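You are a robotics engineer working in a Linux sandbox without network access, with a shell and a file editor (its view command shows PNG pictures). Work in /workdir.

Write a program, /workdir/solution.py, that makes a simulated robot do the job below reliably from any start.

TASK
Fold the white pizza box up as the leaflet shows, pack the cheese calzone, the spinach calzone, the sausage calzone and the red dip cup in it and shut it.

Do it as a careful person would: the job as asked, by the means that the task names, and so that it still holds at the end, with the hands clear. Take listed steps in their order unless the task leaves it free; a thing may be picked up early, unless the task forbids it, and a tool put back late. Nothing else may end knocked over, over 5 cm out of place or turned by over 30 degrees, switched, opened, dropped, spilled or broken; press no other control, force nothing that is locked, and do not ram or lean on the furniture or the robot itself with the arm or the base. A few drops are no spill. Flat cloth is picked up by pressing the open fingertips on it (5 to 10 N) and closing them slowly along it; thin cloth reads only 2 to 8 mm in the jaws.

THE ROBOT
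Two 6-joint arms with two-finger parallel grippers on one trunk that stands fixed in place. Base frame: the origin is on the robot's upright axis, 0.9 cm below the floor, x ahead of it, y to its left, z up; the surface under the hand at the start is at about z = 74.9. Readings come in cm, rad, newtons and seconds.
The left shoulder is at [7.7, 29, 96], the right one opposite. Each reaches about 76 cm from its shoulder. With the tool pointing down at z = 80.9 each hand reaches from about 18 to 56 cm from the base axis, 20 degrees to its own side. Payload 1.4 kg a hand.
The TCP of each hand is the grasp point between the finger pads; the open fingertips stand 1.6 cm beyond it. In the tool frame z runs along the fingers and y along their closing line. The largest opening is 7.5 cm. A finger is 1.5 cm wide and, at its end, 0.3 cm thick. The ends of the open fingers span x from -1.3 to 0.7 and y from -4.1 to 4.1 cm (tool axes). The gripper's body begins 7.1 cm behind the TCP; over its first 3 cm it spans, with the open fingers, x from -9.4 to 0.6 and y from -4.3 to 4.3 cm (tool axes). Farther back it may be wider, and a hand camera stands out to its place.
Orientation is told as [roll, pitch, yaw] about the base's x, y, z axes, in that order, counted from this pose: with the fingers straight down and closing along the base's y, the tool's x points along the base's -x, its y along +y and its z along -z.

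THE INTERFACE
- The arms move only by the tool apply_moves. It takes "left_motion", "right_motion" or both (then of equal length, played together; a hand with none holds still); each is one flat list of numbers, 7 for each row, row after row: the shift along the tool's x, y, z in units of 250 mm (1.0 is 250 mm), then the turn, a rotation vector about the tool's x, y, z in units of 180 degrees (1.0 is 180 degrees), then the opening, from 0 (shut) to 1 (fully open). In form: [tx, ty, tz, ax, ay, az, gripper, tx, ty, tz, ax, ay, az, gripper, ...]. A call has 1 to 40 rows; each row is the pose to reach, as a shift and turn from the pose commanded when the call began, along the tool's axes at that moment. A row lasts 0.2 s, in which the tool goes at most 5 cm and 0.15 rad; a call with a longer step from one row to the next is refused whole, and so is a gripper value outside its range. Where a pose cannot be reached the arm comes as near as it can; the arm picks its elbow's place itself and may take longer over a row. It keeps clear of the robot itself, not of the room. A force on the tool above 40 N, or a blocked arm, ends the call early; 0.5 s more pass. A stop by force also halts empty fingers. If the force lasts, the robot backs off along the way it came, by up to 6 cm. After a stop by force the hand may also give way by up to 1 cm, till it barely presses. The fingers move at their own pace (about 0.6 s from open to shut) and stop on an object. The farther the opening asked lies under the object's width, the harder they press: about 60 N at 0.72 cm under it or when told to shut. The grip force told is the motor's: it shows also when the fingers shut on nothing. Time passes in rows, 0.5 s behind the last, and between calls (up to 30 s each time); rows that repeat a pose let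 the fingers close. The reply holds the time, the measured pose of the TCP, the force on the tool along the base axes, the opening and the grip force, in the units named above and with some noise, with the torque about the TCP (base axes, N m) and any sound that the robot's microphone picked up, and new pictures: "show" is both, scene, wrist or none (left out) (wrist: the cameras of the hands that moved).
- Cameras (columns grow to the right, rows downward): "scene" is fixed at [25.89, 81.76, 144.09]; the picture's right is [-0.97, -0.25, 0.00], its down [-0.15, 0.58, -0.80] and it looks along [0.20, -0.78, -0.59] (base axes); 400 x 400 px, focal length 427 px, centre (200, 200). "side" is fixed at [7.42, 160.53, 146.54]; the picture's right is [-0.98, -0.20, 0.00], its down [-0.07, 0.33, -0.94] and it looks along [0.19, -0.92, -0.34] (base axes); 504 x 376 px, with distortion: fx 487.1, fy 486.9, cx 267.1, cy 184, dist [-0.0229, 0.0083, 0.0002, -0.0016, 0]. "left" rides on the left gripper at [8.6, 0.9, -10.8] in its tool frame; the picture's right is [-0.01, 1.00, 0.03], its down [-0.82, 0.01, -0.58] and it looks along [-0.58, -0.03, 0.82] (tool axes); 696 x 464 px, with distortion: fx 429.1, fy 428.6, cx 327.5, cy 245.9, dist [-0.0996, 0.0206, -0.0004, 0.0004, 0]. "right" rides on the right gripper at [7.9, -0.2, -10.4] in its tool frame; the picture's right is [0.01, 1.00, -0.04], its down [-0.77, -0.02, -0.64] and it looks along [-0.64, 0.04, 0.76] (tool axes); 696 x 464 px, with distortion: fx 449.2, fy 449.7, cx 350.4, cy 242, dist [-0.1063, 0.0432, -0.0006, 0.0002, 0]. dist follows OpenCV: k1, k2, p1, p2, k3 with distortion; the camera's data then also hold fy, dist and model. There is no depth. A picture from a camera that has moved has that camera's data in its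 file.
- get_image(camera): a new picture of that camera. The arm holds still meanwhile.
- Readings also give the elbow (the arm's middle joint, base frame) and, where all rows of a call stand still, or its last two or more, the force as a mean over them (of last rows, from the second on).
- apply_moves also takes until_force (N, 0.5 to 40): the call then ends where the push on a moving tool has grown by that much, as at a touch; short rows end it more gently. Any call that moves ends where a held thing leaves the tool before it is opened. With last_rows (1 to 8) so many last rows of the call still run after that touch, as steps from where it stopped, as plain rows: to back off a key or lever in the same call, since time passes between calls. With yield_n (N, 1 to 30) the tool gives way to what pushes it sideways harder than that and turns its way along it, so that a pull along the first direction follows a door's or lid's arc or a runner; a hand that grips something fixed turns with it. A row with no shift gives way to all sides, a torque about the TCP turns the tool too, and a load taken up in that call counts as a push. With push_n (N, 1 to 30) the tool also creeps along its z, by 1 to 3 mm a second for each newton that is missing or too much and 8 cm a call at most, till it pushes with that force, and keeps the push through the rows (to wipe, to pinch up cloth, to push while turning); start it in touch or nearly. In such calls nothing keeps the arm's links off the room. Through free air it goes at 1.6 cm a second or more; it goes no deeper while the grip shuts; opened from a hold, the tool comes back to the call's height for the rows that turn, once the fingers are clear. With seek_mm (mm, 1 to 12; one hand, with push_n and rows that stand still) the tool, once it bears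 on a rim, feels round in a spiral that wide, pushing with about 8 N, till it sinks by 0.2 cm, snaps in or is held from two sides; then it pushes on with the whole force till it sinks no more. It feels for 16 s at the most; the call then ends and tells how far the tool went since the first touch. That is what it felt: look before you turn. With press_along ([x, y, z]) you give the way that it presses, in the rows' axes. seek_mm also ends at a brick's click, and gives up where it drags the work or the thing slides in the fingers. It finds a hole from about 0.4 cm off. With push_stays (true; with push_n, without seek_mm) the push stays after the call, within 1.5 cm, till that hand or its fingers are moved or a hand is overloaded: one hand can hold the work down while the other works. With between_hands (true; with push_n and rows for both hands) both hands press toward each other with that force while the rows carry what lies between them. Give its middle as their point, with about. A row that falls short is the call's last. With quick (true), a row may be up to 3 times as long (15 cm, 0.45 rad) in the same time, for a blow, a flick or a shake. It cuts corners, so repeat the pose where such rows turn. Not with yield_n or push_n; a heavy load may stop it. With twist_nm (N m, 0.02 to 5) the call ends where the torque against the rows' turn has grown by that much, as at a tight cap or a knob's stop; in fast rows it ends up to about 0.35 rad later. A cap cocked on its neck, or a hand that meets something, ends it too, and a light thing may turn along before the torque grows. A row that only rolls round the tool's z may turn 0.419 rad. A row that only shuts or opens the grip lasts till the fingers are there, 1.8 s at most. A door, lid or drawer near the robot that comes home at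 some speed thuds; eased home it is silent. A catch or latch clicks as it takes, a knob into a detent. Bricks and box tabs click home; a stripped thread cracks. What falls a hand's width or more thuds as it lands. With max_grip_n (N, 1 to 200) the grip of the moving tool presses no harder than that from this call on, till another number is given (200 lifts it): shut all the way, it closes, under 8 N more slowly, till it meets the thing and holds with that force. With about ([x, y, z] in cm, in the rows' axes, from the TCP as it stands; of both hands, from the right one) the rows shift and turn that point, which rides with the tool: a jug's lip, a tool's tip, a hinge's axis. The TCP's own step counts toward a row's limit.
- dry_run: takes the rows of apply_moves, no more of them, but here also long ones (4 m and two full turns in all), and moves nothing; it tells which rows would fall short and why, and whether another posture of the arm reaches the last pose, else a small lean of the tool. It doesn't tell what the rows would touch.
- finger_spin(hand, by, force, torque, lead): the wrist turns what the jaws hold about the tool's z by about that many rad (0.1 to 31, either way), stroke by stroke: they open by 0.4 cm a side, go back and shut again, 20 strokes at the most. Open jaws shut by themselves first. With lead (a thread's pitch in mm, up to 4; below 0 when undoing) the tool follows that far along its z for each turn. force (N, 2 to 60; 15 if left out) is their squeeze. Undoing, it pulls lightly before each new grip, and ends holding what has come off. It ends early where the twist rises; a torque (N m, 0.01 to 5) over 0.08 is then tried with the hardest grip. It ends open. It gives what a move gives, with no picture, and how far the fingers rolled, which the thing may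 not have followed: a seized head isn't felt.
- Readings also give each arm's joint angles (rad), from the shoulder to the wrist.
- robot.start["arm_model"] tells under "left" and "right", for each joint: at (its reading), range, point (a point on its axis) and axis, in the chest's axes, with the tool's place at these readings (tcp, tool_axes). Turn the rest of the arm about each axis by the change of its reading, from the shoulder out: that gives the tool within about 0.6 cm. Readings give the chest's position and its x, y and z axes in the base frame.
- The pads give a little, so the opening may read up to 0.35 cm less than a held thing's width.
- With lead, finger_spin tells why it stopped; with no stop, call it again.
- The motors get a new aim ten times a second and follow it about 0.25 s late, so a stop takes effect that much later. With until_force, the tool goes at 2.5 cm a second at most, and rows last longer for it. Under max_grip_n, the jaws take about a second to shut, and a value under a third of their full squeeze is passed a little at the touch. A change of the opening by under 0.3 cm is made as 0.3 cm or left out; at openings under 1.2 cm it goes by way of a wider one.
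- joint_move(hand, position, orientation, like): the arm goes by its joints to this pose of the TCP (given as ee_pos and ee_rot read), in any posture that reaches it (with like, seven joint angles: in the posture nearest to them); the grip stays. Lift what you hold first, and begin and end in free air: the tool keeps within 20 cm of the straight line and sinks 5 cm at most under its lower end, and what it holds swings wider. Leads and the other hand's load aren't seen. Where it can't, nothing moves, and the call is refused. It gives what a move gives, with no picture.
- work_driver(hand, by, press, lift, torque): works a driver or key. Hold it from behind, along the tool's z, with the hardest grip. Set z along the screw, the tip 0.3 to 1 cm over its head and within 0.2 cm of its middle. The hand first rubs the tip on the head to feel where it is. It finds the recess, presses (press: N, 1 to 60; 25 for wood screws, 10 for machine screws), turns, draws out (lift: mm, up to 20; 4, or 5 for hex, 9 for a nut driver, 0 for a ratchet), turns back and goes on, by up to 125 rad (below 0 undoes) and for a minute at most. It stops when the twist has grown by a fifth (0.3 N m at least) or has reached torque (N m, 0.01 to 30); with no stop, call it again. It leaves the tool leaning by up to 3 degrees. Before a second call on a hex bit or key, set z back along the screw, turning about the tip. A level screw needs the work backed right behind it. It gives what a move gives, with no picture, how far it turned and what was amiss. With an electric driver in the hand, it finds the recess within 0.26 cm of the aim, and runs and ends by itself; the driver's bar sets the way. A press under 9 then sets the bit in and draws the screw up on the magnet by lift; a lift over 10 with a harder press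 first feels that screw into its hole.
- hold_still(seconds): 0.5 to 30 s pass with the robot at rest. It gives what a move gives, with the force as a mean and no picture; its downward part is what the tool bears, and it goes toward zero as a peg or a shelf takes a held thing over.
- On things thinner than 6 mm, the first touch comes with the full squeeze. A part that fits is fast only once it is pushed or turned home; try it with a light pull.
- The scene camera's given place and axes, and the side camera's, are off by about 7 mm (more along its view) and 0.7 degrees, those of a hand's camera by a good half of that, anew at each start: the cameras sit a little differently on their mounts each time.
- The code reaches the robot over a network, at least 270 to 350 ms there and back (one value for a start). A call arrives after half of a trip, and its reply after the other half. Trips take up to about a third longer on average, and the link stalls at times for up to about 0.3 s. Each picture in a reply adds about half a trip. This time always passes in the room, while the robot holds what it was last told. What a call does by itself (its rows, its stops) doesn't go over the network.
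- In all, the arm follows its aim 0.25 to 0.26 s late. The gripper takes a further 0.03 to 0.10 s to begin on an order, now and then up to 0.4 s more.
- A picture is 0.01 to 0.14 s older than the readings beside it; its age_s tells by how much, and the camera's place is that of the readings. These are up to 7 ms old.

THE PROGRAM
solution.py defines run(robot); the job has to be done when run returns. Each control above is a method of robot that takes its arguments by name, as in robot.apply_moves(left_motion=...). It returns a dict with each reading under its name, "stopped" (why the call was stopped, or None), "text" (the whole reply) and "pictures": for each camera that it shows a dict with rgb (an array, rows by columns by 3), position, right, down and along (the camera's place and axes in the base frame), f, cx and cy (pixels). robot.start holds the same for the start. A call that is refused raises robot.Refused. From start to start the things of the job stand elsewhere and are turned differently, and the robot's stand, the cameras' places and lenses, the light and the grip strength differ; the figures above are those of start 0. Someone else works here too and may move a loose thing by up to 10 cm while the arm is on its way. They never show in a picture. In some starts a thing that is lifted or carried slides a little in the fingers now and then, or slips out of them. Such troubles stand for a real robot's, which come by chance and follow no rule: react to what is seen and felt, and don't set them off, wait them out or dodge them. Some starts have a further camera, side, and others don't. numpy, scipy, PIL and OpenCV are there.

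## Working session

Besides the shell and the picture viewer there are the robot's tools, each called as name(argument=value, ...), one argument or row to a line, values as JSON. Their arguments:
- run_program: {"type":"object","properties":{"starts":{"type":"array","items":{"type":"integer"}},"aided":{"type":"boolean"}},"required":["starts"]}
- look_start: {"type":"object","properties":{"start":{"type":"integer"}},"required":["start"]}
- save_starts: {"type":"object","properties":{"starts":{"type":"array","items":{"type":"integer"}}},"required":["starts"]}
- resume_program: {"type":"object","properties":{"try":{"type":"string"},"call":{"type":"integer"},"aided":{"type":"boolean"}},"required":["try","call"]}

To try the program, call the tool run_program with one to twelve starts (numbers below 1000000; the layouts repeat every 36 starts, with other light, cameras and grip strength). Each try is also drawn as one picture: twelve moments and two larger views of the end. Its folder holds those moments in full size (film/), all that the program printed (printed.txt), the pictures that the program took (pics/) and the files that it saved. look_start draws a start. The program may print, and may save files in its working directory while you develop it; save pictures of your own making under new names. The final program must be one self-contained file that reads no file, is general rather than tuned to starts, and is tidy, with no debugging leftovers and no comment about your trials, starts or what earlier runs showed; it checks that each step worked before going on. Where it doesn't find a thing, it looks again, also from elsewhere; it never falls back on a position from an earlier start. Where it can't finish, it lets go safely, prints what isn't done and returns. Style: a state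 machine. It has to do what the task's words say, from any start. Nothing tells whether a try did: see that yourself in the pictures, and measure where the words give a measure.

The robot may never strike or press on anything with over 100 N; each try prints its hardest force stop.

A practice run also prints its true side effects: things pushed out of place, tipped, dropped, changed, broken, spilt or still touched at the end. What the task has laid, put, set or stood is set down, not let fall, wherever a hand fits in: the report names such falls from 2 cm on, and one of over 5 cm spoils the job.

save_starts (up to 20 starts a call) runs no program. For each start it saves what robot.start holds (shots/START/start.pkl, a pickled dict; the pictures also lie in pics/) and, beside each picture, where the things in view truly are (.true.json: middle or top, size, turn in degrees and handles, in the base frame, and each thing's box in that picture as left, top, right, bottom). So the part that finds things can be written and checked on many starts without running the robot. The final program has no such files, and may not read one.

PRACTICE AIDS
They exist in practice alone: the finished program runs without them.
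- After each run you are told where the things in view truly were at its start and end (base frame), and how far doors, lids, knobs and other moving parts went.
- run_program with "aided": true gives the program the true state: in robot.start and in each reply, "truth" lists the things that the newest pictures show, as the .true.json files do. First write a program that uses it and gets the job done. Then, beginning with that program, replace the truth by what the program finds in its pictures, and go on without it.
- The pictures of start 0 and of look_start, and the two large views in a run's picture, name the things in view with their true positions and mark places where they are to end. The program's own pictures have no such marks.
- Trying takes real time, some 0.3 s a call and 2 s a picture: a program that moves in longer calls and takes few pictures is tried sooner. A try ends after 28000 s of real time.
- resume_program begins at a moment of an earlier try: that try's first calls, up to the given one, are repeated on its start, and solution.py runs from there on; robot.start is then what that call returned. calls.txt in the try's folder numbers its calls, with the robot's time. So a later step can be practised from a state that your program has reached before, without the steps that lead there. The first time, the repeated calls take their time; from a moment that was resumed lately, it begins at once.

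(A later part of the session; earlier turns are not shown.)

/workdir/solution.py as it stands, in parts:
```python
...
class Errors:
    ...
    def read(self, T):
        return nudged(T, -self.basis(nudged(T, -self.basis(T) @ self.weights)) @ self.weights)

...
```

View /workdir/tmp/ends107.png

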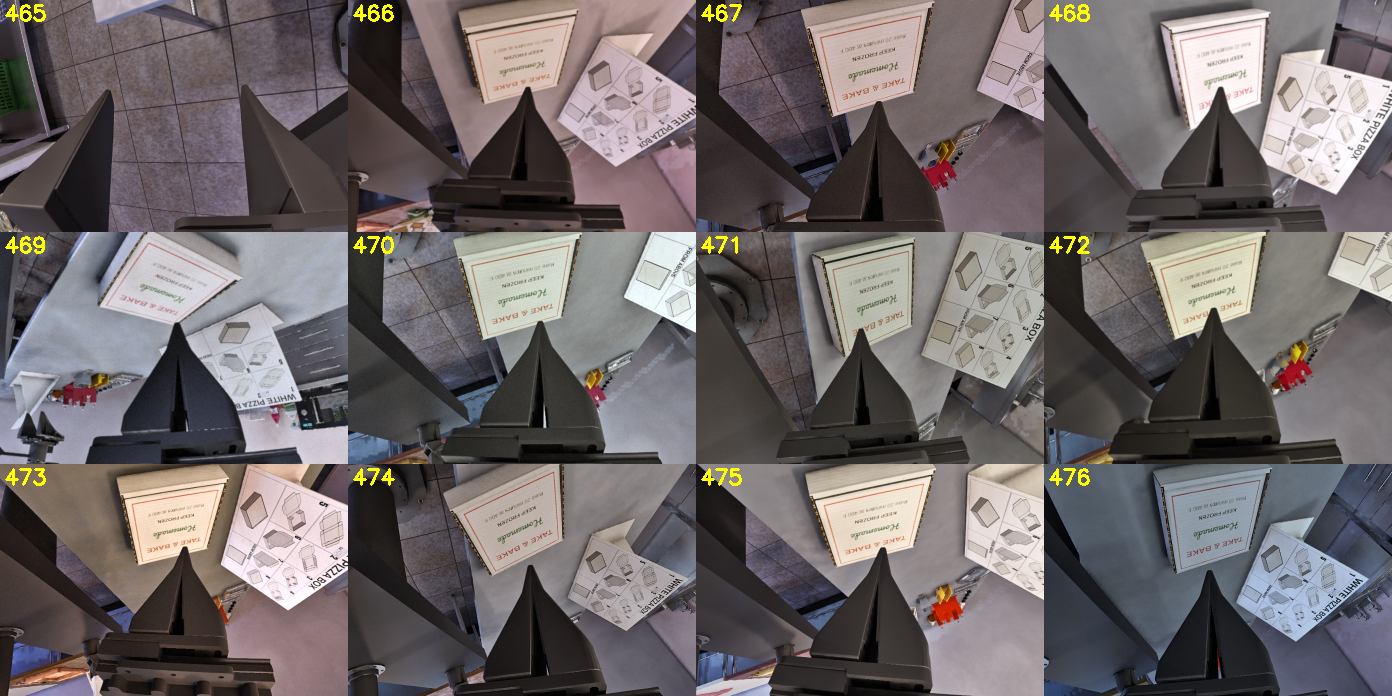

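View /workdir/tmp/v476.png

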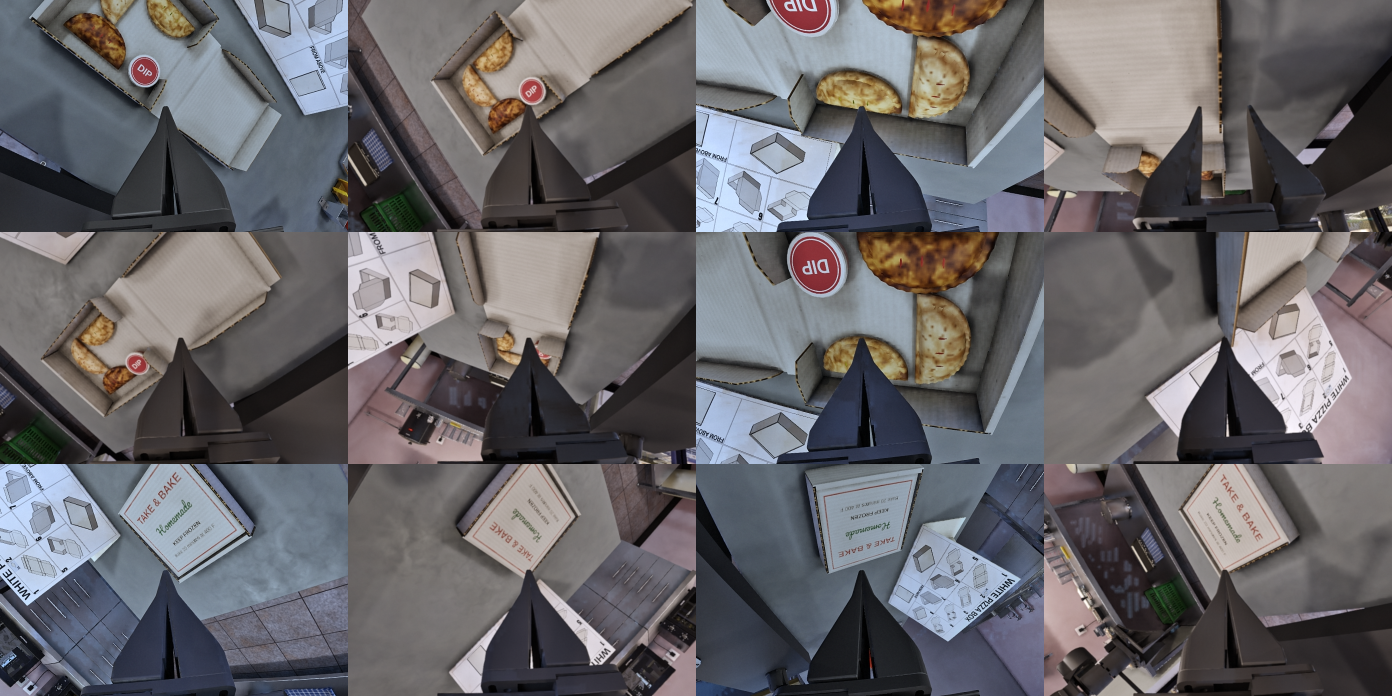

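View /workdir/runs/107_start465/film.png

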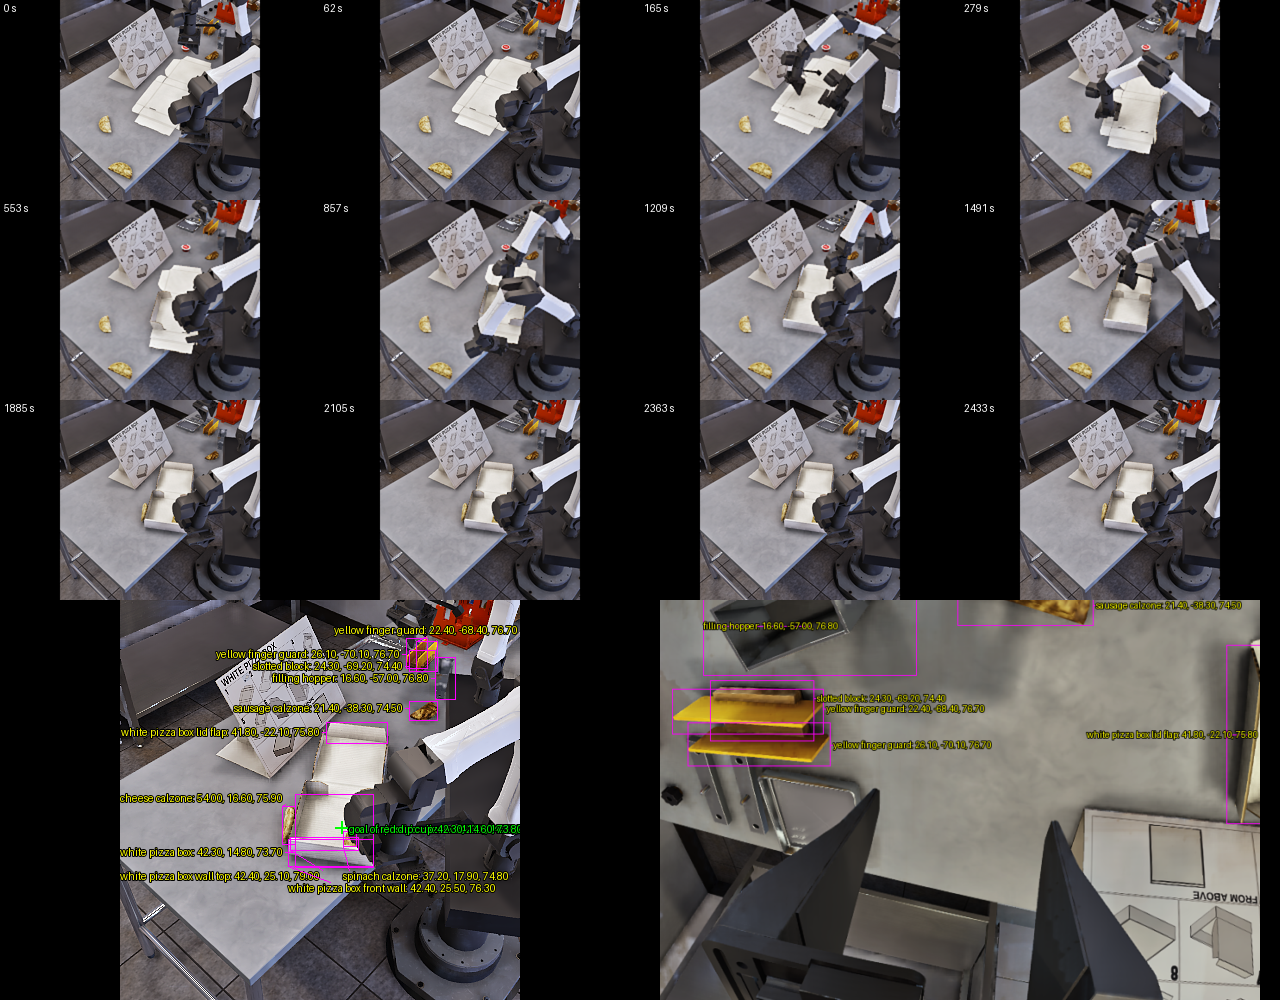

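```bash
cd /workdir && md5sum solution.py old/final_107.py && wc -l solution.py && python3 -c "import ast;ast.parse(open('solution.py').read());print('ok')" && grep -nE "open\(|pickle|imwrite|\.save|truth|np\.load" solution.py | head; sed -n 1,40p solution.py
```

```text
903c01b5c0a47cb93d01f1a5b0fc528d  solution.py
903c01b5c0a47cb93d01f1a5b0fc528d  old/final_107.py
2974 solution.py
ok
"""Folds a pizza box from its flat blank, packs three calzones and a dip cup into it and shuts it.

Lengths are in cm and forces in N; creases and leans are in degrees, all other angles in rad. Poses are 4 x 4 matrices.
The box frame lies in the middle of the box's base, with y toward the lid. The state machine is at the end of the file.
"""
import collections
import contextlib
import copy
import enum
import functools
import itertools
import re

import cv2
import numpy as np
from scipy.optimize import least_squares
from scipy.spatial.distance import cdist
from scipy.spatial.transform import Rotation as Rot


DOWN = np.diag([-1.0, 1.0, -1.0])
SIDE = {"left": 1.0, "right": -1.0}
X, Y, Z = np.eye(3)
TIP = np.array([0.1, 0.0, 1.5])
DEG = np.pi / 180


def unit(v):
    v = np.asarray(v, float)
    return v / np.linalg.norm(v)


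def rot(v):
    """Rotation matrix of a rotation vector."""
    x, y, z = v
    a = np.sqrt(x * x + y * y + z * z)
    if a < 1e-12:
        return np.eye(3)
    k = np.array([[0, -z, y], [z, 0, -x], [-y, x, 0]]) / a
    return np.eye(3) + np.sin(a) * k + (1 - np.cos(a)) * (k @ k)
```

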